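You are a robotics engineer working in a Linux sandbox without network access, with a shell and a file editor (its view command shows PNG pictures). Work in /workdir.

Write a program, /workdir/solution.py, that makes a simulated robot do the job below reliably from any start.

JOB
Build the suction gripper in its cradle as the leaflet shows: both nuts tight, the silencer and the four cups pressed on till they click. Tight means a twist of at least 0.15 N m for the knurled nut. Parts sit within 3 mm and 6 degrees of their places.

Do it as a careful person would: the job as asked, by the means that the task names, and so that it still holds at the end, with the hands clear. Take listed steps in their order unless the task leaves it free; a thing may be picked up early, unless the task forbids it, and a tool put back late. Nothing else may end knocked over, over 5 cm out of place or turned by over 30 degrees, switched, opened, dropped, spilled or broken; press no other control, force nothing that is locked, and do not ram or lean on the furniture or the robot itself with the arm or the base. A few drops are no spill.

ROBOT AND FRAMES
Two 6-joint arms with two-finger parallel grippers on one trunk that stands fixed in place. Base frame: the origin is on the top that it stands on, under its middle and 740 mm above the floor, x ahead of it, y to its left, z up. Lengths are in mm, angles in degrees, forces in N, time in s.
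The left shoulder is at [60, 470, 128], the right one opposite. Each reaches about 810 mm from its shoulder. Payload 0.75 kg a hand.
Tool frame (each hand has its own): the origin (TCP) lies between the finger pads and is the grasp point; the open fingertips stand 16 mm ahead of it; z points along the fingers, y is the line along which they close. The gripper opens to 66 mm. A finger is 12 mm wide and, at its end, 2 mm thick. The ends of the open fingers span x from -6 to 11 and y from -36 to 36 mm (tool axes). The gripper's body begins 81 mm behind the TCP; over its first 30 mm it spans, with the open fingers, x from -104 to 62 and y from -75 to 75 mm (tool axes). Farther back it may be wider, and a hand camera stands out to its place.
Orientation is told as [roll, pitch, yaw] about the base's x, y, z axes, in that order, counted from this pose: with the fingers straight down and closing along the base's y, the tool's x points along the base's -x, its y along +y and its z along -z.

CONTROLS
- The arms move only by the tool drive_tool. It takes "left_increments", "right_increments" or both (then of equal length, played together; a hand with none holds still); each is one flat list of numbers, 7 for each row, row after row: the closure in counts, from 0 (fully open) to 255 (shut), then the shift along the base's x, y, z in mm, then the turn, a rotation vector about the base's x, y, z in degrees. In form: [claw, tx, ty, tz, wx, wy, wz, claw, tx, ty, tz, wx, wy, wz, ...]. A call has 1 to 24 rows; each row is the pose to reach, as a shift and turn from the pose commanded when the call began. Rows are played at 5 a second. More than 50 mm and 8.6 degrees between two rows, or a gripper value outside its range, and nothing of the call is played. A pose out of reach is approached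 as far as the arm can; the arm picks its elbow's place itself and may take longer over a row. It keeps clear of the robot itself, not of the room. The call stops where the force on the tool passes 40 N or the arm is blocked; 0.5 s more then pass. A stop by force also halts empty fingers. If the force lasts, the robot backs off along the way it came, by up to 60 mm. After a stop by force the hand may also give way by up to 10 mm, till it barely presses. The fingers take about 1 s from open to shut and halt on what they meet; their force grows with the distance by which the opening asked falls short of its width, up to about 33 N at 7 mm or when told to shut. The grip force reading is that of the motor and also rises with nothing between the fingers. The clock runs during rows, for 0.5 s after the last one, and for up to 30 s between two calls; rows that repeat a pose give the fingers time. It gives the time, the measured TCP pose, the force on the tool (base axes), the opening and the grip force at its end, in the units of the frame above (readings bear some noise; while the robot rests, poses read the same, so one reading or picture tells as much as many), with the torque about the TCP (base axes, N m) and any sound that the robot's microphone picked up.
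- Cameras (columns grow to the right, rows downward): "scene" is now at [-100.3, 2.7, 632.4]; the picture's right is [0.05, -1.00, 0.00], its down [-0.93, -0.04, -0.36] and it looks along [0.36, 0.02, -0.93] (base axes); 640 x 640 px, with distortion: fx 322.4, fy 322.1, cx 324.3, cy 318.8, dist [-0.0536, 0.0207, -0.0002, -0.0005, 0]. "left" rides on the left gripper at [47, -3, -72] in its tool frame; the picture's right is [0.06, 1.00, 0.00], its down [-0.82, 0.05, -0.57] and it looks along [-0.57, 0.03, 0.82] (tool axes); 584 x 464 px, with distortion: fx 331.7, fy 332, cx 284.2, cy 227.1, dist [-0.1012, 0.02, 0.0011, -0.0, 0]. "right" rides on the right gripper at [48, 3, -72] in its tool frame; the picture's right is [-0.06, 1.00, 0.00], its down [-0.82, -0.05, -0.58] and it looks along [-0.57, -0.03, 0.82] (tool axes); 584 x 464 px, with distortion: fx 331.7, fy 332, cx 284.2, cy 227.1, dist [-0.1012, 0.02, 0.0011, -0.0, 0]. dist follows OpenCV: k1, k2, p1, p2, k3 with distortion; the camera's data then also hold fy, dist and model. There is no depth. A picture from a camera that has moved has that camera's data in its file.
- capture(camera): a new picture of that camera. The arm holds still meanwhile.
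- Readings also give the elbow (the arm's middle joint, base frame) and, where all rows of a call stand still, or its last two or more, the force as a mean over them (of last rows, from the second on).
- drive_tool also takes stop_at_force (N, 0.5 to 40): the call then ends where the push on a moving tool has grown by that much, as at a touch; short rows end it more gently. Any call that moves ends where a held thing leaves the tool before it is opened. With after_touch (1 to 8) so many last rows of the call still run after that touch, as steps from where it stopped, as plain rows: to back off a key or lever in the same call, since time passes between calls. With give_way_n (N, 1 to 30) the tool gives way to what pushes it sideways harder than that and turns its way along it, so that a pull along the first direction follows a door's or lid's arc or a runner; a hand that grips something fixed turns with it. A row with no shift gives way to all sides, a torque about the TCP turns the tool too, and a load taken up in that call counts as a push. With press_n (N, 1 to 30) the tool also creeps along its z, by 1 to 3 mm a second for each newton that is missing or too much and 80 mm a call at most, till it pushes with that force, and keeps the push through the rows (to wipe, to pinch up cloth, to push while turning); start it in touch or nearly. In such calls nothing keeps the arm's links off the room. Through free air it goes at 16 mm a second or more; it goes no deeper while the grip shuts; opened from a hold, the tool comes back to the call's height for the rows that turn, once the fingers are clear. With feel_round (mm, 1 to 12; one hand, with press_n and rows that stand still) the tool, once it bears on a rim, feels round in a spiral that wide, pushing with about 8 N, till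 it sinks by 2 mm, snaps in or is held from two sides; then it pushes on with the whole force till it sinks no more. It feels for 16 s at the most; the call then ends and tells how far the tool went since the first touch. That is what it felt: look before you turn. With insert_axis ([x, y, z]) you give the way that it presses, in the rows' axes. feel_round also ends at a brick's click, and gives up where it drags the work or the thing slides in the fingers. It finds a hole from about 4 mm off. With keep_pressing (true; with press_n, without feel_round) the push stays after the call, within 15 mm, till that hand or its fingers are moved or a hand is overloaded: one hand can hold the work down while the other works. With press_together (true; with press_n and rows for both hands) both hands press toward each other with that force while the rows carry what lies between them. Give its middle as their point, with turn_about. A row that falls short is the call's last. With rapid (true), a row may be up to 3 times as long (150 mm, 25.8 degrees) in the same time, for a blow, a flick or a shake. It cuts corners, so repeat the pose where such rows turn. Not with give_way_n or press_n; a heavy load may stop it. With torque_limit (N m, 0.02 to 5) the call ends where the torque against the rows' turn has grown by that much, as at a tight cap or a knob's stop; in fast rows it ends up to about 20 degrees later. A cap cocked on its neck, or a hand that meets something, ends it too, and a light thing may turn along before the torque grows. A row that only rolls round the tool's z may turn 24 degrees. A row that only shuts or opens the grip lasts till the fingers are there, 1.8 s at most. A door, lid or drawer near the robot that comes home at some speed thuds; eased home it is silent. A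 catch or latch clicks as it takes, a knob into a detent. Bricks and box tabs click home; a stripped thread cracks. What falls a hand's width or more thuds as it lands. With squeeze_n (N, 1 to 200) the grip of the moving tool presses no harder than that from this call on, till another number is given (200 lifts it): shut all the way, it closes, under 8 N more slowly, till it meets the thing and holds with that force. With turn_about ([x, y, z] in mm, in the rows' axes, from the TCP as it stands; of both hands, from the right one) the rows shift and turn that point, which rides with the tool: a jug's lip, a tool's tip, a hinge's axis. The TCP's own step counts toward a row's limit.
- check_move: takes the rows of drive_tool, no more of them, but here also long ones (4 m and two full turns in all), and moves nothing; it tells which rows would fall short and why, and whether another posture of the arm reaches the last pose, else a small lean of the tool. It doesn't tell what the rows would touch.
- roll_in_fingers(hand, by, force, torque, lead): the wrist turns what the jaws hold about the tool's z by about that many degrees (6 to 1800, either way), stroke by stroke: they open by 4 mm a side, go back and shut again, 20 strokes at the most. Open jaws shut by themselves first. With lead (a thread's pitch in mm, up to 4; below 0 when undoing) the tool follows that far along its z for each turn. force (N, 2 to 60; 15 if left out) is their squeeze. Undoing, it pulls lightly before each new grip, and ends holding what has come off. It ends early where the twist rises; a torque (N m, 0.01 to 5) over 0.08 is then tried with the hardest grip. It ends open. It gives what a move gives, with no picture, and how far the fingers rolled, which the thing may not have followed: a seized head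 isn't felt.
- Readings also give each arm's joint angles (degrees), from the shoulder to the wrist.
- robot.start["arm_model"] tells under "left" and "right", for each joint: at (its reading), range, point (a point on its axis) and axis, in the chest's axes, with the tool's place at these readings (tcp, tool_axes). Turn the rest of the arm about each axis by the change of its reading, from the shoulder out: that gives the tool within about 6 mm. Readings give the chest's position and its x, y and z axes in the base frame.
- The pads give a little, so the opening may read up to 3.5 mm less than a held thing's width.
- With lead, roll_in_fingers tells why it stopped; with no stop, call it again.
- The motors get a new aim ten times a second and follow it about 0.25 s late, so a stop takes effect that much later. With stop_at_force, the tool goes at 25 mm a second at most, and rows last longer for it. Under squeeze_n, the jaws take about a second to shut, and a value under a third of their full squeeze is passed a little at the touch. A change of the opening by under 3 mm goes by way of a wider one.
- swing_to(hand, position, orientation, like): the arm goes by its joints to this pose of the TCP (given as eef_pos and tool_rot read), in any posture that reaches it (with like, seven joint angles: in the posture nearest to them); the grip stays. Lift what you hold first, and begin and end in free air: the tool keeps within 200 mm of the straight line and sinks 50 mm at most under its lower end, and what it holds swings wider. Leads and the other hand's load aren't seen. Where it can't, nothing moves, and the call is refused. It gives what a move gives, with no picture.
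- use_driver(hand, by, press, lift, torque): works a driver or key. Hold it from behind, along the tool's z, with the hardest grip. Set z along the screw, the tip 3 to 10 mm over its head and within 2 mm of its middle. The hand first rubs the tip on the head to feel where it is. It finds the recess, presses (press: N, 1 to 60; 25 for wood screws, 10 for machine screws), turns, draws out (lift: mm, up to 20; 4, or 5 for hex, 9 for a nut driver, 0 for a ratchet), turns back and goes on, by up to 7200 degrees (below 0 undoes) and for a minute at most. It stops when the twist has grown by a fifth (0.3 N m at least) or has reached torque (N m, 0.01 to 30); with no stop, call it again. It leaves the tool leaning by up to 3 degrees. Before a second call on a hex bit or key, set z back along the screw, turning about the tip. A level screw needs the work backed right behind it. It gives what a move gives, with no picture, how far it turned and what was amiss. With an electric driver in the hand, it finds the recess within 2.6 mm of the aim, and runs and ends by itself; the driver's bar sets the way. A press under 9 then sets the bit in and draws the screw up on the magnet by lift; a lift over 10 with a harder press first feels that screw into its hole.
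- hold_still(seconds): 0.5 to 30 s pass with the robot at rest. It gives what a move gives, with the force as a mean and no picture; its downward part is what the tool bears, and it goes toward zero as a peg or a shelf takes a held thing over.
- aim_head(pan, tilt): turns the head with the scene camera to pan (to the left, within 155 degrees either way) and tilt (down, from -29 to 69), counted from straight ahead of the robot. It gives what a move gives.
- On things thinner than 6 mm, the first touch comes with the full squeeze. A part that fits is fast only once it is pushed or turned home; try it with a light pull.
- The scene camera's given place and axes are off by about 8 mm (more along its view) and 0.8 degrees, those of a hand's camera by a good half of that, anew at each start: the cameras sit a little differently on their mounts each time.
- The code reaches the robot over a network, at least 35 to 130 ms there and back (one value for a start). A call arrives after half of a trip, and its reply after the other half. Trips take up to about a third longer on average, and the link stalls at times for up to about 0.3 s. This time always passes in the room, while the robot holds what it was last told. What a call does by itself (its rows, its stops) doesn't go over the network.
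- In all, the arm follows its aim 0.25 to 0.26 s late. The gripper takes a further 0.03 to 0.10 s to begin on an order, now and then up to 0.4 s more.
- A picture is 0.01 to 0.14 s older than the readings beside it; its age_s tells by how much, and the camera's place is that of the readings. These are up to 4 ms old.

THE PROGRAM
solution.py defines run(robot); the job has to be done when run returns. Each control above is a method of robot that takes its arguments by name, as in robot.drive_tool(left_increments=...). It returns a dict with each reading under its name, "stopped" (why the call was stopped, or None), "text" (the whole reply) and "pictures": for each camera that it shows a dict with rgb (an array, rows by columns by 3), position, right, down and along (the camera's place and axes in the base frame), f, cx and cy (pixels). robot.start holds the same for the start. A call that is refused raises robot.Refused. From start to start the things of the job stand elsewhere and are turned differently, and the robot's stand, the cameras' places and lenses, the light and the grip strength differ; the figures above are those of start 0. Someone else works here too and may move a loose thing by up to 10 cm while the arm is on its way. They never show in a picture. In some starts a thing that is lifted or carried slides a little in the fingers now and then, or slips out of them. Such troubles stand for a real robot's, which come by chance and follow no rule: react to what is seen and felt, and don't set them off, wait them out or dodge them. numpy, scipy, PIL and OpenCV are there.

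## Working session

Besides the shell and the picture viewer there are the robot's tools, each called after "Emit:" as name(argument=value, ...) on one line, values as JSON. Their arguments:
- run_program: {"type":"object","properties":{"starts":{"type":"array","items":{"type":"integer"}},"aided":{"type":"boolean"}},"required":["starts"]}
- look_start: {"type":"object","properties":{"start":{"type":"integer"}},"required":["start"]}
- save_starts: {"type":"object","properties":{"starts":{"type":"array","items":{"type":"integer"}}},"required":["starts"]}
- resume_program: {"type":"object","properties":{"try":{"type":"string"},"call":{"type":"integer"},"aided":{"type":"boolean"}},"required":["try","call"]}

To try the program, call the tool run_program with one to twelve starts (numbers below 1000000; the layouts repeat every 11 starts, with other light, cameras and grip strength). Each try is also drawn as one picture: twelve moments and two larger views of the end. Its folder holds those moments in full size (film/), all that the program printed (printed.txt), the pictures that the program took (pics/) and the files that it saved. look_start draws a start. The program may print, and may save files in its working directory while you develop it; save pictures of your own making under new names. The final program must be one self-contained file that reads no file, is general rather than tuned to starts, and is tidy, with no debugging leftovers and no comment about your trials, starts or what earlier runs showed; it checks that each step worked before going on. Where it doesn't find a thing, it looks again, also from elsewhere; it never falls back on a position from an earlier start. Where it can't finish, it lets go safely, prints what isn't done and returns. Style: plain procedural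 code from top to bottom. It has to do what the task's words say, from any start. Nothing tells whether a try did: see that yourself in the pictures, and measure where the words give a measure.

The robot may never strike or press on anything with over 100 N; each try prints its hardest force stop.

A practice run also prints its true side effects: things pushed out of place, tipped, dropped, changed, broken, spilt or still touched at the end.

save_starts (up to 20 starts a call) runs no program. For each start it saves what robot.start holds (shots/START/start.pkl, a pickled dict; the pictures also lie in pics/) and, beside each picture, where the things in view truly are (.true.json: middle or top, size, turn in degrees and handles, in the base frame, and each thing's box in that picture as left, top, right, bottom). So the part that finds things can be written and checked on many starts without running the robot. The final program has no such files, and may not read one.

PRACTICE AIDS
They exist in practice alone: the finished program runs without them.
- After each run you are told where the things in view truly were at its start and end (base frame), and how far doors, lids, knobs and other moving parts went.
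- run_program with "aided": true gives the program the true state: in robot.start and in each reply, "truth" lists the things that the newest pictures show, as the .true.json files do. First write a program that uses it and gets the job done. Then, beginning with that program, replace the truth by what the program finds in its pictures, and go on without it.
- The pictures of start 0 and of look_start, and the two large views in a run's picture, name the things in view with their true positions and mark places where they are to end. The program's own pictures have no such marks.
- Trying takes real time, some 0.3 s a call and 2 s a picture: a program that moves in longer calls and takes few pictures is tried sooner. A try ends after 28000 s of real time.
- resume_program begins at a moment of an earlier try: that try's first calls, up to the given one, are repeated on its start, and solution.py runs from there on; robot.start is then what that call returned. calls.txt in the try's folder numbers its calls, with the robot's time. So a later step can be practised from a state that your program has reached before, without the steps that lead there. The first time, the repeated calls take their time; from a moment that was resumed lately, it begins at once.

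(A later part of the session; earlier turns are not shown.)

```bash
cd /workdir; cat src/10_base.py src/20_shapes.py
```

```text
"""Builds the suction gripper in its cradle, in the order of the leaflet.

The scene camera finds the parts roughly. The hand cameras then fit edge models of the parts, and one
Kalman filter learns from those fits both where the parts are and how the arms' readings are off.
Lengths are in mm, angles in degrees, poses are 4 x 4 matrices in the base frame.
"""
from itertools import combinations, product
from types import SimpleNamespace

import cv2
import numpy as np
from scipy import ndimage
from scipy.spatial import ConvexHull
from scipy.spatial.transform import Rotation

inverse = np.linalg.inv
norm = np.linalg.norm


class Trouble(Exception):
    """A step did not work out."""


# ---------------------------------------------------------------- geometry

FINGERS_DOWN = np.diag([-1.0, 1.0, -1.0])


def turn(vector):
    return cv2.Rodrigues(np.radians(np.array(vector, float)))[0]


def pose(position=(0, 0, 0), axes=np.eye(3)):
    result = np.eye(4)
    result[:3, :3] = axes
    result[:3, 3] = position
    return result


def twist(six):
    return pose(six[:3], turn(six[3:]))


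def level(x, y, z, yaw):
    return twist([x, y, z, 0, 0, yaw])


def hand_down(x, y, z, yaw):
    return level(x, y, z, yaw) @ pose(axes=FINGERS_DOWN)


def apply(frame, points):
    return np.asarray(points, float) @ frame[:3, :3].T + frame[:3, 3]


def difference(goal, start):
    """Shift and rotation vector, in the base's axes, that lead from start to goal."""
    rotation = Rotation.from_matrix(goal[:3, :3] @ start[:3, :3].T)
    return np.r_[goal[:3, 3] - start[:3, 3], rotation.as_rotvec(degrees=True)]


def heading(vector):
    return np.degrees(np.arctan2(vector[1], vector[0]))


def yaw_of(frame):
    return heading(frame[:, 1]) - 90


def tilt_of(frame):
    return np.degrees(np.arccos(np.clip(frame[2, 2], -1, 1)))


def wrap(angle, period=360):
    return (angle + period / 2) % period - period / 2


def steps(reach, step):
    count = int(reach / step)
    return np.arange(-count, count + 1) * step


# ---------------------------------------------------------------- cameras

def camera_pose(picture):
    axes = np.column_stack([picture["right"], picture["down"], picture["along"]])
    return pose(picture["position"], Rotation.from_matrix(axes).as_matrix())


def project(picture, points):
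    """Pixels of points that are given in the camera's frame."""
    depth = np.maximum(points[..., 2], 1.0)
    x, y = points[..., 0] / depth, points[..., 1] / depth
    k1, k2, p1, p2, k3 = picture.get("dist", np.zeros(5))
    r2 = np.minimum(x * x + y * y, 3.0)
    radial = 1 + r2 * (k1 + r2 * (k2 + r2 * k3))
    u = x * radial + 2 * p1 * x * y + p2 * (r2 + 2 * x * x)
    v = y * radial + p1 * (r2 + 2 * y * y) + 2 * p2 * x * y
    return np.stack([u * picture["f"] + picture["cx"], v * picture.get("fy", picture["f"]) + picture["cy"]], -1)


def sample(image, pixels, border=cv2.BORDER_REPLICATE):
    return cv2.remap(image, np.clip(pixels, -9999, 9999).astype(np.float32), None, cv2.INTER_LINEAR, borderMode=border)


def blur(image, sigma):
    return cv2.GaussianBlur(image.astype(np.float32), (0, 0), sigma)


# ---------------------------------------------------------------- shapes of the things

# A shape is a set of convex solids, which hide what lies behind them, and a set of edge samples.
# An edge sample is a row: point (3), tangent (3), cue, and whether it counts only as part of the outline.
# The cue tells what the picture has more of on the tangent's left.
DARK, EITHER, BLUE, RED, BRASS = range(5)

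# Round parts: (radius, height) from the foot up.
PROFILES = {
    "stem": [(6.2, 0), (7, 0.8), (7, 9), (5, 9.01), (5, 37.5), (4.2, 39.5), (3, 39.51), (3, 46), (2.4, 47)],
    "cup": [(7.5, 0), (7.5, 12), (10.5, 15), (8, 18.5), (12.5, 23), (12.5, 24)],
    "nut": [(7.5, 0), (7.5, 9), (11.8, 9.01), (11.8, 19.5), (11.3, 20)],
    "silencer": [(9, 0), (9, 6), (8, 6.01), (8, 28.7), (6.8, 30)],
}
CUES = {"stem": BRASS, "cup": RED, "nut": DARK, "silencer": EITHER}
BORES = [(x, y) for x in (-68, 68) for y in (-17.5, 17.5)]
STUDS = [(-30, 0), (30, 0)]
PLATE_HOLES = [(x, y, 5.55) for x, y in BORES] + [(x, y, 3.62) for x, y in STUDS] + [(0, 0, 6.26)]
BODY_UNDERSIDE, BODY_TOP, BORE_DEPTH, STUD_TOP, NIPPLE_TOP = 24.0, 40.0, 9.0, 52.5, 55.0
PLATE_THICKNESS = 6.0
CRADLE_BED, CRADLE_RIM = 39.0, 47.0
FINGERTIP = 16.0


def edge_rows(points, tangents, cue, outline):
    count = len(points)
    return np.column_stack([points, np.broadcast_to(tangents, (count, 3)), np.full(count, cue), np.full(count, outline)])


def ring(x, y, z, radius, cue, outline=False, count=None):
    angles = np.linspace(0, 2 * np.pi, count or int(8 + 3 * radius), endpoint=False)
    c, s = np.cos(angles), np.sin(angles)
    return edge_rows(np.column_stack([x + radius * c, y + radius * s, z + 0 * c]), np.column_stack([-s, c, 0 * c]), cue, outline)


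def line(start, end, cue, outline=False, spacing=4.0):
    span = np.subtract(end, start)
    count = max(1, round(norm(span) / spacing))
    return edge_rows(start + (np.arange(count)[:, None] + 0.5) / count * span, span / norm(span), cue, outline)


def rectangle(xs, ys, z, cue, outline=False):
    corners = [(xs[0], ys[0], z), (xs[1], ys[0], z), (xs[1], ys[1], z), (xs[0], ys[1], z)]
    return np.vstack([line(corners[i - 1], corners[i], cue, outline) for i in range(4)])


def solid(corners):
    corners = np.array(corners, float)
    centre = (corners.min(0) + corners.max(0)) / 2
    return SimpleNamespace(faces=np.unique(ConvexHull(corners).equations.round(5), axis=0), corners=corners,
                           centre=centre, radius=norm(corners - centre, axis=1).max())


def block(xs, ys, zs):
    return solid(list(product(xs, ys, zs)))


def turned_solids(x, y, profile):
    return [solid(np.vstack([ring(x, y, z, radius, DARK, count=20)[:, :3] for radius, z in ends]))
            for ends in zip(profile, profile[1:]) if ends[1][1] - ends[0][1] > 0.1]


def make_shape(solids, edges, profile=(), cue=EITHER):
    return SimpleNamespace(solids=solids, edges=np.vstack(edges), profile=profile, cue=cue)


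def turned_shape(kind):
    profile, cue = PROFILES[kind], CUES[kind]
    edges = [ring(0, 0, z, radius, cue, outline=True) for radius, z in profile]
    return make_shape(turned_solids(0, 0, profile), edges, profile, cue)


def flanks(shape, eye):
    """The edge samples along which the sight from the eye grazes a round part."""
    found = []
    for (r0, z0), (r1, z1) in zip(shape.profile, shape.profile[1:]):
        cosine = (r0 + (r1 - r0) / (z1 - z0) * (eye[2] - z0)) / max(norm(eye[:2]), 1e-6)
        if z1 - z0 > 1.5 and abs(cosine) < 1:
            for angle in np.arctan2(eye[1], eye[0]) + np.arccos(cosine) * np.array([-1, 1]):
                c, s = np.cos(angle), np.sin(angle)
                found.append(line((r0 * c, r0 * s, z0), (r1 * c, r1 * s, z1), shape.cue, True, 2.0))
    return found


def body_shape():
    solids = [block((-80, 80), (-27, 27), (BODY_UNDERSIDE, BODY_TOP))]
    solids += turned_solids(0, 0, [(30, 0), (30, BODY_UNDERSIDE)])
    solids += turned_solids(0, 0, [(5.6, BODY_TOP), (5.6, BODY_TOP + 6), (4, BODY_TOP + 6.01), (4, NIPPLE_TOP)])
    for x, y in STUDS:
        solids += turned_solids(x, y, [(3, BODY_TOP), (3, STUD_TOP)])
    edges = [rectangle((-79.75, 79.75), (-26.8, 26.8), BODY_TOP, BLUE)]
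    return make_shape(solids, edges + [ring(x, y, BODY_TOP, 7.25, DARK) for x, y in BORES])


def plate_shape():
    edges = [rectangle((-79.75, 79.75), (-26.8, 26.8), PLATE_THICKNESS, EITHER)]
    edges += [ring(x, y, PLATE_THICKNESS, radius, DARK) for x, y, radius in PLATE_HOLES]
    return make_shape([block((-80, 80), (-27, 27), (0, PLATE_THICKNESS))], edges)


def cradle_shape(g=(98, 44, 8, 35.5, 89.5, 47, 30, 37, 12, 4.1)):
    solids = [block((-g[0], g[0]), (-g[1], g[1]), (0, g[2]))]
    edges = [rectangle((-g[0], g[0]), (-g[1], g[1]), z, DARK, outline=True) for z in (0, g[2])]
    for xs in ((58, g[4]), (-g[4], -58)):
        solids.append(block(xs, (-g[3], g[3]), (g[2], g[5])))
        edges.append(rectangle(xs, (-g[3], g[3]), g[5], DARK, outline=True))
    edges += [ring(x, y, g[8], g[9], EITHER, count=12) for x in (-g[6], g[6]) for y in (-g[7], g[7])]
    return make_shape(solids, edges)


def holder_shape():
    return make_shape([block((-89, 89), (-21, 21), (0, 14))], [rectangle((-89, 89), (-21, 21), 14, DARK)])


def finger_shape(opening):
    solids, edges = [], []
    for side in (-1, 1):
        def at(x, y, z):
            return x, side * (y + opening / 2), z

        solids.append(solid([at(x, y, FINGERTIP) for x in (-1, 8.8) for y in (0, 1.9)]
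                            + [at(x, y, -55) for x in (-26.8, 22.9) for y in (7.1, 33.6)]))
        solids.append(solid([at(x, y, z) for x in (-20, 23) for y in (6, 60) for z in (-60, -33)]))
        for start, end in (((8, -0.07, 16), (1, -0.07, 16)), ((-2.52, 0.29, 12), (-21.32, 5.61, -40)),
                           ((14.9, 15.68, -15), (9.54, 3.57, 12))):
            edges.append(line(*(at(*start), at(*end))[::side], DARK, spacing=1.6))
    return make_shape(solids, edges)


SHAPES = {kind: turned_shape(kind) for kind in PROFILES}
SHAPES.update(body=body_shape(), plate=plate_shape(), cradle=cradle_shape(), holder=holder_shape())


def crossed(solids, eye, points, margin=0.0, beyond=1.0):
    """Whether the sight from the eye to each point meets a solid; beyond > 1 carries it on past the point."""
    rays = points - eye
    met = np.zeros(len(points), bool)
    for body in solids:
        near = norm(np.cross(rays, body.centre - eye), axis=1) < (body.radius + 2) * norm(rays, axis=1)
        room = margin - body.faces[:, :3] @ eye - body.faces[:, 3]
        rate = rays[near] @ body.faces[:, :3].T
        rate[abs(rate) < 1e-9] = 1e-9
        enter = np.where(rate < 0, room / rate, 0).max(1, initial=0)
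        leave = np.where(rate > 0, room / rate, beyond).min(1, initial=beyond)
        met[near] |= enter < leave
    return met
```

```bash
cd /workdir; cat src/30_belief.py src/50_look.py
```

```text
# ---------------------------------------------------------------- the arms' kinematics

JOINTS = [0, 1, 3, 4, 5, 6]


def chain(arm, joints):
    """The tool's pose at these joint angles, with a point on each joint's axis and that axis."""
    frame, points, axes = arm.chest, [], []
    for point, axis, angle in zip(arm.points, arm.axes, joints - arm.model_joints):
        points.append(apply(frame, point))
        axes.append(frame[:3, :3] @ axis)
        rotation = turn(axis * angle)
        frame = frame @ pose(point - rotation @ point, rotation)
    return frame @ arm.model_tool, np.array(points), np.array(axes)


def forward(arm, joints):
    return chain(arm, joints)[0]


def jacobian(arm, joints, point=(0, 0, 0)):
    """Shift of a point of the tool, and the tool's turn, for a degree of each joint."""
    tool, points, axes = chain(arm, joints)
    return np.vstack([np.radians(np.cross(axes, apply(tool, point) - points)).T, axes.T])


def solve_joints(arm, goal, seed):
    joints = np.array(seed, float)
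    for _ in range(40):
        error = difference(goal, forward(arm, joints))
        if abs(error).max() < 0.002:
            return joints
        change = np.linalg.lstsq(jacobian(arm, joints), error, rcond=1e-4)[0]
        joints += change * min(1, 20 / abs(change).max())
    raise Trouble("a pose is out of the arm's reach")


# ---------------------------------------------------------------- what is known, and how well

JOINT_DOUBT = [0.8, 0.8, 0.8, 2.5, 2.0, 2.5]
MOUNT_DOUBT = [3.0, 3.0, 4.0, 0.5, 0.5, 0.5]
READING_NOISE = [0.025, 0.03, 0.035, 0.05, 0.05, 0.06]


def add_unknowns(job, doubts):
    slot = np.arange(len(doubts)) + len(job.mean)
    job.mean = np.r_[job.mean, np.zeros(len(doubts))]
    job.cov = np.pad(job.cov, (0, len(doubts)))
    add_doubt(job, slot, doubts)
    return slot


def add_doubt(job, slot, doubts):
    job.cov[slot, slot] += np.square(doubts)


def reset_unknowns(job, slot, doubts):
    job.mean[slot] = job.cov[slot, :] = job.cov[:, slot] = 0
    add_doubt(job, slot, doubts)


def where(job, thing, state=None):
    """The true pose of a thing, or of an arm's tool, as far as it is known."""
    state = job.mean if state is None else state
    if thing is None:
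        return np.eye(4)
    if thing.kind == "arm":
        return forward(thing, thing.joints + state[thing.slot] + state[thing.noise_slot])
    return where(job, thing.carrier, state) @ thing.pivot @ twist(state[thing.slot]) @ thing.from_pivot


def eye_pose(job, arm, state=None):
    state = job.mean if state is None else state
    return where(job, arm, state) @ arm.mount @ twist(state[arm.mount_slot])


def believe(job, thing, at, doubts, carrier=None, pivot=None):
    """Take a thing to be at that pose from now on, riding on its carrier, with doubts in the pivot's axes."""
    pivot = at if pivot is None else pivot
    thing.carrier, thing.pivot, thing.from_pivot = carrier, inverse(where(job, carrier)) @ pivot, inverse(pivot) @ at
    reset_unknowns(job, thing.slot, doubts)


def add_thing(job, kind, at, doubts):
    slot = job.spare_slots.pop() if job.spare_slots else add_unknowns(job, doubts)
    thing = SimpleNamespace(kind=kind, shape=SHAPES[kind], slot=slot)
    believe(job, thing, at, doubts)
    job.things.append(thing)
    return thing


def forget(job, thing):
    job.things = [other for other in job.things if other is not thing]
    job.spare_slots.append(thing.slot)


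def unknowns_of(thing):
    if thing is None:
        return []
    if thing.kind == "arm":
        return [*thing.slot, *thing.noise_slot, *thing.mount_slot]
    return [*thing.slot, *unknowns_of(thing.carrier)]


def take_readings(job, reply):
    """Keep each arm's joint angles, as they best agree with both the pose and the angles read."""
    for arm in job.arms:
        turned = Rotation.from_euler("xyz", reply[f"{arm.side}_tool_rot"], degrees=True).as_matrix()
        read = pose(reply[f"{arm.side}_eef_pos"], turned @ FINGERS_DOWN)
        joints = np.array(reply[f"{arm.side}_joint angles"], float)[JOINTS]
        weights = 1 / np.array([0.15, 0.15, 0.15, 0.07, 0.07, 0.07] + [0.04] * 6)
        rows = np.vstack([jacobian(arm, joints), np.eye(6)]) * weights[:, None]
        errors = np.r_[difference(read, forward(arm, joints)), np.zeros(6)] * weights
        joints += np.linalg.lstsq(rows, errors, rcond=None)[0]
        # The errors of the readings change a little with the posture.
        add_doubt(job, arm.slot, np.full(6, 0.007 * np.sqrt(max(abs(joints - arm.joints)[:3].max() - 1, 0))))
        arm.joints = joints
        arm.opening = reply[f"{arm.side}_width"]
        arm.force = np.array(reply[f"{arm.side}_wrist_force"])


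def make_arm(job, side):
    start = job.robot.start
    model = start["arm_model"][side]
    axes = np.array(model["axis"])[JOINTS]
    joints = np.array(model["at"])[JOINTS]
    arm = SimpleNamespace(
        kind="arm", side=side, chest=pose(np.round(start["chest position"])), points=np.array(model["point"])[JOINTS],
        axes=axes / norm(axes, axis=1)[:, None], limits=np.array(model["range"])[JOINTS], model_joints=joints,
        model_tool=pose(model["tcp"], Rotation.from_matrix(np.transpose(model["tool_axes"])).as_matrix()),
        joints=joints, aim=joints, sag=np.zeros(6), claw=0.0, held=None, slot=add_unknowns(job, JOINT_DOUBT),
        noise_slot=add_unknowns(job, READING_NOISE), mount_slot=add_unknowns(job, MOUNT_DOUBT))
    arm.shoulder = apply(arm.chest, arm.points[1])
    arm.mount = inverse(forward(arm, joints)) @ camera_pose(start["pictures"][side])
    return arm


def make_job(robot):
    job = SimpleNamespace(robot=robot, mean=np.zeros(0), cov=np.zeros((0, 0)), spare_slots=[], things=[])
    job.arms = [make_arm(job, side) for side in ("left", "right")]
    take_readings(job, robot.start)
    return job


# ---------------------------------------------------------------- close looks by the hand cameras

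def take_view(job, arm):
    picture = job.robot.capture(camera=arm.side)["pictures"][arm.side]
    red, green, blue = cv2.split(blur(picture["rgb"], 0.7))
    light = (red + green + blue) / 3
    arm.shape = finger_shape(arm.opening)
    return SimpleNamespace(arm=arm, picture=picture, cues=[-light, light, blue - red, red - green, red - blue])


def to_pixels(job, view, thing, points, state):
    return project(view.picture, apply(inverse(eye_pose(job, view.arm, state)) @ where(job, thing, state), points))


def visible_edges(job, view, thing, state):
    """The thing's edge samples that the view should show, with their pixels and their normals in the picture."""
    at, eye = where(job, thing, state), eye_pose(job, view.arm, state)[:3, 3]
    local_eye, solids = apply(inverse(at), eye), thing.shape.solids
    edges = np.vstack([thing.shape.edges, *flanks(thing.shape, local_eye)])
    points = edges[:, :3]
    leftward = np.cross(edges[:, 3:6], points - local_eye)
    leftward *= 0.3 / (norm(leftward, axis=1)[:, None] + 1e-9)
    left, right = (crossed(solids, local_eye, points + side * leftward, beyond=9) for side in (1, -1))
    outline = edges[:, 7] > 0
    edges[outline & right, 3:6] *= -1
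    shown = ~outline | (left != right)
    if thing.kind != "arm":
        shown &= ~crossed(solids, local_eye, points, margin=-0.25)
    for other in job.things + [view.arm]:
        back = inverse(where(job, other, state))
        if other is not thing and (other is view.arm or norm(apply(back, at[:3, 3])) < 150):
            margin = 0.6 if other is view.arm or other.kind in PROFILES else -0.8
            shown &= ~crossed(other.shape.solids, apply(back, eye), apply(back @ at, points), margin)
    pixels = to_pixels(job, view, thing, points, state)
    along = to_pixels(job, view, thing, points + 0.05 * edges[:, 3:6], state) - pixels
    normals = along[:, ::-1] * [1, -1] / (norm(along, axis=1)[:, None] + 1e-12)
    shown &= ((pixels > 4) & (pixels < np.array(view.cues[0].shape[::-1]) - 5)).all(1)
    return SimpleNamespace(thing=thing, points=points[shown], cues=edges[shown, 6].astype(int), pixels=pixels[shown],
                           normals=normals[shown])


def pixel_slopes(job, view, edges, state):
    """How the pixels of the edge samples move with each unknown."""
    slopes = np.zeros((*edges.pixels.shape, len(state)))
    for index in set(unknowns_of(view.arm) + unknowns_of(edges.thing)):
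        nudged = state.copy()
        nudged[index] += 0.01
        slopes[..., index] = (to_pixels(job, view, edges.thing, edges.points, nudged) - edges.pixels) / 0.01
    return slopes


def nearest_edges(view, edges, reach):
    """For each sample, how far along its normal the picture has such an edge, and how clear that is."""
    offsets = steps(reach + 1, 0.5)
    spots_along = edges.pixels[:, None] + offsets[None, :, None] * edges.normals[:, None]
    sideways = (edges.normals[:, ::-1] * [1, -1])[:, None]
    rise = np.zeros((len(edges.cues), len(offsets) - 2))
    for cue in set(edges.cues):
        rows = edges.cues == cue
        values = sum(sample(view.cues[cue], spots_along[rows] + k * sideways[rows]) for k in (-1, 0, 1)) / 3
        change = values[:, 2:] - values[:, :-2]
        rise[rows] = abs(change) if cue == EITHER else change
    crest = (rise[:, 1:-1] >= rise[:, :-2]) & (rise[:, 1:-1] > rise[:, 2:])
    merit = np.where(crest, np.minimum(rise[:, 1:-1], 25), 0) * np.exp(-0.5 * (offsets[2:-2] / reach) ** 2)
    best = merit.argmax(1)
    before, top, after = (rise[np.arange(len(best)), best + k] for k in range(3))
    between = np.clip(0.25 * (before - after) / np.minimum(before - 2 * top + after, -1e-6), -0.5, 0.5)
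    return offsets[best + 2] + between, np.where(merit.max(1) > 0, ramp(top, 1.2, 7), 0)


def likely_states(job, view, thing, count=4):
    """Search the range of the doubts for the states in which the thing's edges best meet the picture's."""
    edges = visible_edges(job, view, thing, job.mean)
    if len(edges.cues) < 8:
        return []
    values, vectors = np.linalg.eigh(job.cov)
    root = vectors * np.sqrt(np.maximum(values, 0))
    motion = pixel_slopes(job, view, edges, job.mean) @ root
    _, sizes, modes = np.linalg.svd(np.einsum("nc,nck->nk", edges.normals, motion), full_matrices=False)
    sizes = sizes[:6] * np.sqrt(2 / len(edges.cues))
    if sizes[0] < 1:
        return [(job.mean, 4.0)]
    step = 2.0
    while np.prod(2 * np.floor(3.2 * sizes / step) + 1) > 30000:
        step *= 1.1
    grid = np.array(list(product(*(steps(3.2, step / max(size, 1e-6)) for size in sizes))))
    grid = grid[norm(grid, axis=1) < 3.8]
    score = -0.004 * (grid ** 2).sum(1)
    chosen = np.unique(np.linspace(0, len(edges.cues) - 1, 110).astype(int))
    for cue in set(edges.cues[chosen]):
        rows = chosen[edges.cues[chosen] == cue]
        slope = np.stack(np.gradient(blur(view.cues[cue], step / 2))[::-1], -1)
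        slope /= norm(slope, axis=-1, keepdims=True) + 6 / step
        shifts = np.einsum("nck,gk->gnc", motion[rows] @ modes[:6].T, grid, optimize=True)
        met = sample(slope, edges.pixels[rows] + shifts, cv2.BORDER_CONSTANT)
        across = (met * edges.normals[rows]).sum(-1)
        aslant = abs((met[..., ::-1] * edges.normals[rows] * [1, -1]).sum(-1))
        score += np.maximum((abs(across) if cue == EITHER else across) - aslant, 0).sum(1) / len(chosen)
    states = []
    while len(states) < count and np.isfinite(score).any():
        best = grid[score.argmax()]
        states.append((job.mean + root @ modes[:6].T @ best, 2 + 1.3 * step))
        score[norm((grid - best) * sizes, axis=1) < 2.5 * step] = -np.inf
    return states


def fit_edges(job, view, thing, state, reach):
    """An iterated Kalman update by the thing's edges; gives the state, its covariance and the share of edges met."""
    cov, share = job.cov, 0.0
    for reach in [*np.geomspace(reach, 2.0, 5), 2.0]:
        edges = visible_edges(job, view, thing, state)
        if len(edges.cues) < 8:
            return job.mean, job.cov, 0.0
        offsets, clarity = nearest_edges(view, edges, reach)
        slopes = np.einsum("nc,nck->nk", edges.normals, pixel_slopes(job, view, edges, state))
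        measured, misses = offsets + slopes @ (state - job.mean), offsets
        for tolerance in (reach, reach / 2, reach / 4):
            # Neighbouring samples err alike, so all of them count as a few; blur may also swell the whole outline.
            weights = clarity / (1 + (misses / tolerance) ** 2) * min(4, 200 / len(offsets))
            swelling = weights / (weights.sum() + 10)
            weighted = (slopes - swelling @ slopes).T * weights
            cov = np.linalg.solve(np.eye(len(state)) + job.cov @ weighted @ slopes, job.cov)
            state = job.mean + cov @ weighted @ measured
            misses = measured - slopes @ (state - job.mean)
            misses -= swelling @ misses
        share = np.sum(np.sqrt(clarity) * np.exp(-0.5 * (misses / 0.7) ** 2)) / max(len(misses), 20)
    return state, (cov + cov.T) / 2, share


def recognise(job, view, thing, least=0.55):
    """Look for the thing in the view. If it is there, learn from where it shows."""
    best = (job.mean, job.cov, 0.0)
    for state, reach in likely_states(job, view, thing):
        best = max(best, fit_edges(job, view, thing, state, reach), key=lambda fit: fit[2])
        if best[2] > 0.8:
            break
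    if best[2] >= least:
        job.mean, job.cov = best[:2]
    return best[2] >= least


def look(job, arm, *things):
    """Take a picture with the arm's camera and tell, for each thing, whether it is about where it is believed to be."""
    view = take_view(job, arm)
    seen = [recognise(job, view, thing) for thing in things]
    reset_unknowns(job, arm.noise_slot, READING_NOISE)
    return seen
```

```bash
cd /workdir; cat src/40_scene.py; cat dev/off.py dev/t1.py dev/mont.py dev/xlib.py
```

```text
# ---------------------------------------------------------------- survey by the scene camera

CELL = 2.0
MAP_X, MAP_Y = np.meshgrid(np.arange(-220, 461, CELL), np.arange(-520, 521, CELL), indexing="ij")


def top_view(picture, height):
    """The picture redrawn as a map of the level at that height."""
    points = np.stack([MAP_X, MAP_Y, np.full_like(MAP_X, height)], -1)
    pixels = project(picture, apply(inverse(camera_pose(picture)), points))
    return sample(picture["rgb"].astype(np.float32), pixels, cv2.BORDER_CONSTANT) + 4


def grown(mask, distance):
    return ndimage.distance_transform_edt(~mask) * CELL <= distance


def hull(mask):
    filled = np.zeros(mask.shape, np.uint8)
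    if mask.any():
        cv2.fillConvexPoly(filled, cv2.convexHull(cv2.findNonZero(mask.astype(np.uint8))), 1)
    return filled > 0


def find_bench(picture):
    """The bench top's colour over the map, its extent, and the printed paper on it, whose drawings look like parts."""
    view = np.log(blur(top_view(picture, 0), 1.2))
    slope = norm(np.gradient(blur(view, 1.0), axis=(0, 1)), axis=(0, 3))
    middle = (abs(MAP_X - 110) < 190) & (abs(MAP_Y) < 350)
    x, y = (MAP_X - 110) / 300, MAP_Y / 300
    terms = np.stack([np.ones_like(x), x, y, x * x, x * y, y * y], -1)
    colour = np.median(view[middle & (slope < 0.02)], axis=0)
    for tolerance in (0.25, 0.2, 0.15, 0.15):
        off = view - colour
        plain = (abs(off.mean(-1)) < tolerance) & (np.ptp(off, axis=-1) < tolerance / 2) & (slope < 0.03) & middle
        colour = terms @ np.linalg.solve(terms[plain].T @ terms[plain] + np.diag([0, 0, 0, 100, 100, 100]),
                                         terms[plain].T @ view[plain])
    smooth = (abs(off.mean(-1)) < 0.4) & (np.ptp(off, axis=-1) < 0.12) & (slope < 0.025)
    labels, count = ndimage.label(ndimage.binary_opening(smooth, iterations=3))
    bare = (labels > 0) & (np.bincount(labels[plain], minlength=count + 1)[labels] * CELL ** 2 > 9000)

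    pale = (off.min(-1) > -0.12) & ~grown(bare, 5)
    sheets = ndimage.binary_fill_holes(~grown(~grown(pale, 20), 20) & ~bare)
    labels, count = ndimage.label(grown(~grown(~sheets, 48), 48))
    paper = np.zeros_like(bare)
    for label in range(1, count + 1):
        inner = ~grown(labels != label, 10)
        if (slope[inner] > 0.05).mean() > 0.15 and (inner[0].any() or inner[-1].any() or inner.sum() * CELL ** 2 > 40000):
            paper |= hull(grown(labels == label, 25) & sheets)
    return np.exp(colour), hull(bare), paper


def disc(radius, x=0.0, y=0.0):
    return lambda u, v: np.hypot(u - x, v - y) - radius


def oblong(half_length, half_width):
    return lambda u, v: np.maximum(abs(u) - half_length, abs(v) - half_width)


def mean_over(image, figure, band=(-999, 0), yaw=0.0):
    """At each cell, the image's mean in a band of distances from the edge of a figure laid there."""
    x, y = np.meshgrid(steps(126, CELL), steps(126, CELL), indexing="ij")
    c, s = np.cos(np.radians(yaw)), np.sin(np.radians(yaw))
    distance = figure(c * x + s * y, c * y - s * x)
    kernel = ((distance > band[0]) & (distance <= band[1])).astype(np.float32)
    margin = int((126 - np.maximum(abs(x), abs(y))[kernel > 0].max()) / CELL)
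    kernel = kernel[margin:len(kernel) - margin, margin:len(kernel) - margin]
    return cv2.filter2D(image.astype(np.float32), -1, kernel / kernel.sum())


def peaks(score_at, allowed, least, apart, yaws=(0.0,)):
    """The best places (x, y, yaw, score) of a score map that depends on the yaw, best first."""
    scores = np.array([score_at(yaw) for yaw in yaws])
    best = np.where(allowed, scores.max(0), -np.inf)
    found = []
    while best.max() > least and len(found) < 8:
        i, j = np.unravel_index(best.argmax(), best.shape)
        found.append((MAP_X[i, j], MAP_Y[i, j], yaws[scores[:, i, j].argmax()], best[i, j]))
        best[np.hypot(MAP_X - MAP_X[i, j], MAP_Y - MAP_Y[i, j]) < apart] = -np.inf
    return found


def covered_by(figure, places):
    mask = np.zeros(MAP_X.shape, bool)
    for x, y, yaw, _ in places:
        local = apply(inverse(level(x, y, 0, yaw)), np.stack([MAP_X, MAP_Y, 0 * MAP_X], -1))
        mask |= figure(local[..., 0], local[..., 1]) < 0
    return mask


def closed(image, size):
    """The image without its dark spots of less than that size."""
    element = cv2.getStructuringElement(cv2.MORPH_ELLIPSE, (int(size / CELL),) * 2)
    return cv2.morphologyEx(image.astype(np.float32), cv2.MORPH_CLOSE, element)


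def ramp(values, low, high):
    return np.clip((values - low) / (high - low), 0, 1)


def spots(image, inner, outer, full):
    """How clearly the image is higher on a ring about each cell than on a wider one, on all sides."""
    drops = []
    for angle in np.radians(np.arange(0, 360, 22.5)):
        near, far = (ndimage.shift(image, np.array([np.cos(angle), np.sin(angle)]) * radius / CELL, order=1)
                     for radius in (inner, outer))
        drops.append(np.clip((near - far) / full, -0.3, 1))
    return np.sort(drops, axis=0)[:10].mean(0)


def find_things(picture, shoulders):
    """For each kind of thing, the places (x, y, yaw, score) where the scene picture shows one."""
    colour, bench, paper = find_bench(picture)
    low, high = top_view(picture, 18) / colour, top_view(picture, 32) / colour
    free = grown(bench, 15) & ~paper & (abs(MAP_X - 120) < 270) & (abs(MAP_Y) < 410)
    free &= ~covered_by(disc(60), [(0, 0, 0, 0)]) & ~covered_by(disc(100), [(x, y, 0, 0) for x, y, _ in shoulders])
    red, green, blue = np.moveaxis(high, -1, 0)
    blueness = ramp((blue - red) / (blue + red), 0.1, 0.25)
    redness = ramp((red - green) / (red + green), 0.15, 0.3)
    brass = ramp(np.minimum(red, green) - blue, 0.05, 0.2) * (1 - redness)
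    shade = np.log(blur(low.max(-1), 0.7))
    dark = ramp(shade, -0.1, -0.5)
    dark_side = ramp(blur(shade, 4) - shade, -0.08, 0.08)
    yaws = np.arange(0, 180, 4.0)
    found = {}

    def stands_out(image, figure, inside=(-999, 0)):
        return lambda yaw: mean_over(image, figure, inside, yaw) - mean_over(image, figure, (2, 11), yaw)

    found["body"] = peaks(stands_out(blueness, oblong(81, 28)), free, 0.5, 100, yaws)[:1]
    cradle, black = oblong(97, 45), dark - 3 * (blueness + redness + brass)
    found["cradle"] = peaks(lambda yaw: stands_out(dark_side, cradle, (-10, -2))(yaw) + mean_over(black, cradle, yaw=yaw) - 1,
                            free, 0.25, 100, yaws)[:2]
    free &= ~covered_by(oblong(84, 32), found["body"]) & ~covered_by(cradle, found["cradle"][:1])

    filled = cv2.morphologyEx(low.mean(-1), cv2.MORPH_CLOSE, cv2.getStructuringElement(cv2.MORPH_ELLIPSE, (11, 11)))
    pits = ramp(1 - low.mean(-1) / filled, 0.05, 0.3)
    metal = ramp(filled, 0.6, 0.8) * ramp(np.ptp(low, axis=-1) / filled, 0.35, 0.2)

    def holes(u, v):
        return np.min([disc(radius - 1, x, y)(u, v) for x, y, radius in PLATE_HOLES], axis=0)

    def face(u, v):
        return np.maximum(oblong(77, 24)(u, v), 5 - holes(u, v))

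    found["plate"] = peaks(lambda yaw: mean_over(pits, holes, yaw=yaw) + mean_over(metal - pits, face, yaw=yaw) - 1,
                           free, 0.5, 100, np.arange(0, 180, 3.0))[:1]
    free &= ~covered_by(oblong(83, 30), found["plate"])

    found["cup"] = peaks(lambda _: spots(redness, 7, 20, 1), free, 0.45, 22)
    found["stem"] = peaks(lambda _: spots(blur(brass, 2), 2, 23, 0.6), free & ~covered_by(disc(17), found["cup"]), 0.25, 30)
    found["holder"] = peaks(stands_out(np.maximum(dark, np.maximum(redness, brass)), oblong(88, 22)),
                            free & ~covered_by(oblong(100, 50), found["body"]), 0.45, 60, yaws)[:2]
    free &= ~covered_by(disc(20), found["cup"] + found["stem"][:4]) & ~covered_by(disc(52), found["body"])
    found["nut"] = peaks(lambda _: spots(-shade, 8, 19, 0.45), free & ~covered_by(oblong(88, 20), found["holder"]), 0.45, 24)
    light = np.maximum(np.log(blur(high.min(-1), 0.7)), -0.08)
    found["silencer"] = peaks(lambda _: spots(light, 4, 15, 0.3), free, 0.15, 24)
    return found, paper


# offline helpers: load the sources, replay logged pictures
import pickle,json,sys,glob,time
sys.path.insert(0,'/workdir/dev')
from mont import mont
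exec(compile(''.join(open(f).read() for f in sorted(glob.glob('/workdir/src/*.py'))),'/workdir/tmp/all.py','exec'))
open('/workdir/tmp/all.py','w').write(''.join(open(f).read() for f in sorted(glob.glob('/workdir/src/*.py'))))
np.set_printoptions(precision=2,suppress=True,linewidth=170)
class Fake:
    def __init__(s,start): s.start=start
    def capture(s,camera): return s.shot
def shots(run):
    L=pickle.load(open(f'/workdir/runs/{run}/log.pkl','rb'));out=[]
    for n,k,o in L:
        if 'left_eef_pos' in o: last=o
        if n.startswith('capture') and k['camera']!='scene': out.append((n[8:],k['camera'],last,o))
    return L[0][2],out
def setview(job,shot):
    tag,h,last,o=shot;take_readings(job,last);job.robot.shot=o;arm=job.arms[h=='right'];reset_unknowns(job,arm.noise_slot,READING_NOISE);return take_view(job,arm)
def overlay(job,view,things,state=None,z=3,size=130,gam=.7):
    state=job.mean if state is None else state
    E=[visible_edges(job,view,t,state) for t in things]
    rgb=(255*(view.picture['rgb'][:,:,::-1]/255.)**gam).astype(np.uint8)
    P=np.vstack([e.pixels for e in E]);c=(P.min(0)+P.max(0))/2 if len(P) else np.array([292,200])
    need=np.ptp(P,axis=0).max()+30 if len(P) else 460
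    z=min(z*size/max(need,size*.7),5);W=int(size*3);o=c-W/z/2
    im=cv2.warpAffine(rgb,np.array([[z,0,-o[0]*z],[0,z,-o[1]*z]]),(W,W),flags=cv2.INTER_CUBIC)
    for e in E:
        if not len(e.cues): continue
        off,cl=nearest_edges(view,e,2.)
        for p,a,b in zip((e.pixels-o)*z,off,cl): cv2.circle(im,tuple(np.rint(p*8).astype(int).tolist()),7,(0,255,0) if abs(a)<.9 and b>.2 else (255,0,255),-1,cv2.LINE_AA,3)
    return im
exec(open('/workdir/dev/off.py').read())
st,S3=shots('003_start7');_,S4=shots('004_start7');_,S5=shots('005_start7')
job=make_job(Fake(st));N={'gripper body':'body','retaining plate':'plate','cup stem':'stem','suction cup':'cup','knurled nut':'nut','exhaust silencer':'silencer'}
for t in st['truth']:
    if t['name'] in N: add_thing(job,N[t['name']],level(*t['centre'][:2],t['foot_top_z'][0],t['yaw']),[.4,.4,.2,.05,.05,.4])
cr=add_thing(job,'cradle',level(135.8,52,0,-90),[3,3,.1,.05,.05,1])
ims=[];OBS=[]
for sh in S3+S4[2:]+S5[:24:2]:
    t0=time.time();v=setview(job,sh);arm=v.arm;txt=''
    for th in [arm]+sorted(job.things,key=lambda t:norm(where(job,t)[:3,3]-where(job,arm)[:3,3])):
        if th is arm or norm(where(job,th)[:3,3]-eye_pose(job,arm)[:3,3])<(330 if th is cr else 250):
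            ok=recognise(job,v,th,.45);n=len(visible_edges(job,v,th,job.mean).cues)
            if n>8: txt+=f' {th.kind}:{fit_edges(job,v,th,job.mean,2)[2]:.2f}'+('' if ok else '!')
            if th is not arm and n>25 and th.kind not in('body','plate'): ims.append((th.kind,overlay(job,v,[th])));OBS.append((sh,th))
    print(sh[0],sh[1],txt,round(time.time()-t0,1))
for a in job.arms: print(job.mean[a.slot],job.mean[a.mount_slot],np.sqrt(job.cov[a.slot,a.slot]))
sel=[]
for k,ix in dict(stem=[1,6],cup=[1,-1],nut=[-1,2],silencer=[0,1],cradle=[0,3]).items(): sel+=[[i for kk,i in ims if kk==k][j] for j in ix]
mont(sel,5)
job.robot=None;pickle.dump((job,OBS),open('/workdir/tmp/t1.pkl','wb'))
import sys,cv2,numpy as np
def mont(ims,cols=3,out='/workdir/tmp/a.png',sc=1):
    h=max(i.shape[0] for i in ims);w=max(i.shape[1] for i in ims)
    rows=-(-len(ims)//cols)
    M=np.zeros((rows*h,cols*w,3),np.uint8)
    for k,i in enumerate(ims): M[k//cols*h:k//cols*h+i.shape[0],k%cols*w:k%cols*w+i.shape[1]]=i
    if sc!=1: M=cv2.resize(M,None,fx=sc,fy=sc,interpolation=cv2.INTER_AREA if sc<1 else cv2.INTER_CUBIC)
    cv2.imwrite(out,M)
if __name__=='__main__':
    cols=int(sys.argv[1]);sc=float(sys.argv[2]);ims=[]
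    for f in sys.argv[3:]:
        i=cv2.imread(f);cv2.putText(i,f.split('/')[-1][:-4],(4,16),0,0.55,(0,255,255),1);ims.append(i)
    mont(ims,cols,sc=sc)
import numpy as np, cv2, pickle, time
from scipy.spatial.transform import Rotation as Rot
R0=np.diag([-1.,1,-1])
def rpy2R(r): return Rot.from_euler('xyz',r,degrees=True).as_matrix()@R0
def R2rpy(R): return Rot.from_matrix(R@R0).as_euler('xyz',degrees=True)
class X:
    def __init__(s,robot):
        s.r=robot; s.last=robot.start; s.claw={'left':0,'right':0}; s.log=[('start',{},robot.start)]
    def call(s,name,tag='',**k):
        o=getattr(s.r,name)(**k)
        if 'left_eef_pos' in o: s.last=o
        s.log.append((name+':'+tag,k,o)); return o
    def pose(s,h): return np.array(s.last[h+'_eef_pos']),rpy2R(s.last[h+'_tool_rot'])
    def rel(s,h,d,w=(0,0,0),step=40,hold=1,**k):
        d=np.array(d,float);w=np.array(w,float)
        n=int(max(1,np.ceil(np.linalg.norm(d)/step),np.ceil(np.linalg.norm(w)/8)))
        if n+hold>24:
            s.rel(h,d/2,w/2,step,0,**k); return s.rel(h,d/2,w/2,step,hold,**k)
        rows=[[s.claw[h],*(d*min(i,n)/n),*(w*min(i,n)/n)] for i in range(1,n+1+hold)]
        return s.call('drive_tool',**{h+'_increments':[float(v) for r in rows for v in r]},**k)
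    def go(s,h,p,rpy,**k):
        p0,Ra=s.pose(h)
        R=rpy2R(rpy) if np.ndim(rpy)==1 else rpy
        return s.rel(h,np.array(p)-p0,Rot.from_matrix(R@Ra.T).as_rotvec(degrees=True),**k)
    def save(s): pickle.dump(s.log,open('log.pkl','wb'))
```

View /workdir/start0/pics/000_scene.png

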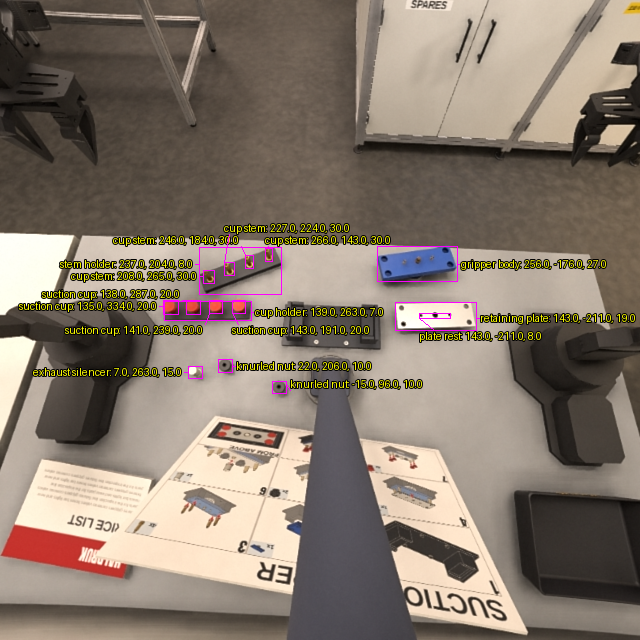

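```bash
cd /workdir; cat solution.py | tail -60; cat dev/xkin.py; ls runs/004_start7 runs/004_start7/pics runs/008_start0; cat runs/008_start0/calls.txt | head -20
```

```text
        rows=[[s.claw[h],*(d*min(i,n)/n),*(w*min(i,n)/n)] for i in range(1,n+1+hold)]
        return s.call('drive_tool',**{h+'_increments':[float(v) for r in rows for v in r]},**k)
    def go(s,h,p,rpy,**k):
        p0,Ra=s.pose(h)
        R=rpy2R(rpy) if np.ndim(rpy)==1 else rpy
        return s.rel(h,np.array(p)-p0,Rot.from_matrix(R@Ra.T).as_rotvec(degrees=True),**k)
    def save(s): pickle.dump(s.log,open('log.pkl','wb'))
np.set_printoptions(precision=2,suppress=True,linewidth=170)
J6=[0,1,3,4,5,6]
def pose(R=np.eye(3),p=(0,0,0)):
    T=np.eye(4);T[:3,:3]=R;T[:3,3]=p;return T
def rot(v): return cv2.Rodrigues(np.radians(np.array(v,float)))[0]
def diff(A,B): return np.r_[A[:3,3]-B[:3,3],Rot.from_matrix(A[:3,:3]@B[:3,:3].T).as_rotvec(degrees=True)]
def fk(m,q,jac=False):
    T=pose(p=[0,0,128]);P=[];A=[]
    for i,qi in zip(J6,q):
        p,a=np.array(m['point'][i]),np.array(m['axis'][i]);a=a/np.linalg.norm(a);P.append(T[:3,:3]@p+T[:3,3]);A.append(T[:3,:3]@a);R=rot(a*(qi-m['at'][i]));T=T@pose(R,p-R@p)
    T=T@pose(Rot.from_matrix(np.array(m['tool_axes']).T).as_matrix(),m['tcp'])
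    return (T,np.vstack([np.cross(A,T[:3,3]-np.array(P)).T*np.pi/180,np.array(A).T])) if jac else T
def ik(m,G,q):
    for _ in range(6):
        T,J=fk(m,q,True);q=q+np.linalg.solve(J,diff(G,T))
    return q
def run(robot):
    x=X(robot);data={};rng=np.random.default_rng(0)
    H=(('left',1),('right',-1))
    try:
        M={h:robot.start['arm_model'][h] for h,_ in H}
        getq=lambda h:ik(M[h],pose(*x.pose(h)[::-1]),np.array(x.last[h+'_joint angles'])[J6])
        c={h:getq(h) for h,_ in H}
        def play(fn):
            k={}
            for h,_ in H:
                A=fn(h);k[h+'_increments']=[float(v) for a in A for v in [0,*diff(fk(M[h],a),fk(M[h],c[h]))]];c[h]=A[-1]
            return x.call('drive_tool',**k)
        D=np.array([.13,.72,.38,.15,.17,.15])
        def dither():
            play(lambda h:[c[h]+(D+.25)*a*(-1)**i for i,a in enumerate(np.linspace(1.4,0,12)) for _ in(0,1)])
            for h,_ in H: print('dither',h,c[h]-getq(h),x.last[h+'_eef_pos'],x.last[h+'_tool_rot'],x.last[h+'_wrist_force'])
        dither();dither()
        c={h:getq(h) for h,_ in H}
        for G in ([150,250,130],[330,110,110]):
            g={h:ik(M[h],pose(rpy2R([0,0,-50*s]),np.array(G)*[1,s,1]),c[h]+[50,0,0,0,0,0]) for h,s in H}
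            play(lambda h:[c[h]+(g[h]-c[h])*t for t in np.linspace(0,1,20)[1:]])
            dither()
        c={h:getq(h) for h,_ in H}
        for mode in 'ABCD':
            for it in range(22):
                q={h:getq(h) for h,_ in H};t={h:q[h]+rng.uniform(-.35,.35,6) for h,_ in H}
                def fn(h):
                    s=np.sign(t[h]-q[h])
                    if mode=='A': return [t[h]+s*D]*3+[t[h]]
                    if mode=='B': return [t[h]-s*(D+.6)]*2+[t[h]+s*D]*3+[t[h]]
                    if mode=='C': return [t[h]+s*(D+.25)*a*(-1)**i for i,a in enumerate(np.linspace(1.1,0,7)) for _ in(0,1)]
                    if mode=='D': return [t[h]+s*(D+.25)*a*(-1)**i for i,a in enumerate(np.linspace(2.,0,16))]
                play(fn)
                for h,_ in H: data.setdefault((mode,h),[]).append([t[h]-q[h],getq(h)-t[h]])
            for h,_ in H:
                R=np.array(data[mode,h]);print(mode,h,'mean',R[:,1].mean(0),'along',(R[:,1]*np.sign(R[:,0])).mean(0),'sd',R[:,1].std(0))
    finally: pickle.dump(data,open('data.pkl','wb'))
np.set_printoptions(precision=2,suppress=True,linewidth=170)
J6=[0,1,3,4,5,6]
def pose(R=np.eye(3),p=(0,0,0)):
    T=np.eye(4);T[:3,:3]=R;T[:3,3]=p;return T
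def rot(v): return cv2.Rodrigues(np.radians(np.array(v,float)))[0]
def diff(A,B): return np.r_[A[:3,3]-B[:3,3],Rot.from_matrix(A[:3,:3]@B[:3,:3].T).as_rotvec(degrees=True)]
def fk(m,q,jac=False):
    T=pose(p=[0,0,128]);P=[];A=[]
    for i,qi in zip(J6,q):
        p,a=np.array(m['point'][i]),np.array(m['axis'][i]);a=a/np.linalg.norm(a);P.append(T[:3,:3]@p+T[:3,3]);A.append(T[:3,:3]@a);R=rot(a*(qi-m['at'][i]));T=T@pose(R,p-R@p)
    T=T@pose(Rot.from_matrix(np.array(m['tool_axes']).T).as_matrix(),m['tcp'])
    return (T,np.vstack([np.cross(A,T[:3,3]-np.array(P)).T*np.pi/180,np.array(A).T])) if jac else T
def ik(m,G,q):
    for _ in range(6):
        T,J=fk(m,q,True);q=q+np.linalg.solve(J,diff(G,T))
    return q
runs/004_start7:
calls.txt
film
film.png
log.pkl
pics
printed.txt
solution.py

runs/004_start7/pics:
000_left.json
000_left.png
000_right.json
000_right.png
000_scene.json
000_scene.png
077_left.json
077_left.png
080_left.json
080_left.png
084_left.json
084_left.png
087_left.json
087_left.png
092_right.json
092_right.png
096_right.json
096_right.png
100_right.json
100_right.png
103_right.json
103_right.png
107_right.json
107_right.png

runs/008_start0:
calls.txt
data.pkl
film
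film.png
pics
printed.txt
solution.py
1 5.4 s drive_tool
2 10.8 s drive_tool
3 15.2 s drive_tool
4 20.6 s drive_tool
5 25.0 s drive_tool
6 30.4 s drive_tool
7 31.8 s drive_tool
8 33.2 s drive_tool
9 34.6 s drive_tool
10 36.0 s drive_tool
11 37.3 s drive_tool
12 38.8 s drive_tool
13 40.2 s drive_tool
14 41.6 s drive_tool
15 43.0 s drive_tool
16 44.4 s drive_tool
17 45.8 s drive_tool
18 47.1 s drive_tool
19 48.5 s drive_tool
20 49.9 s drive_tool
```

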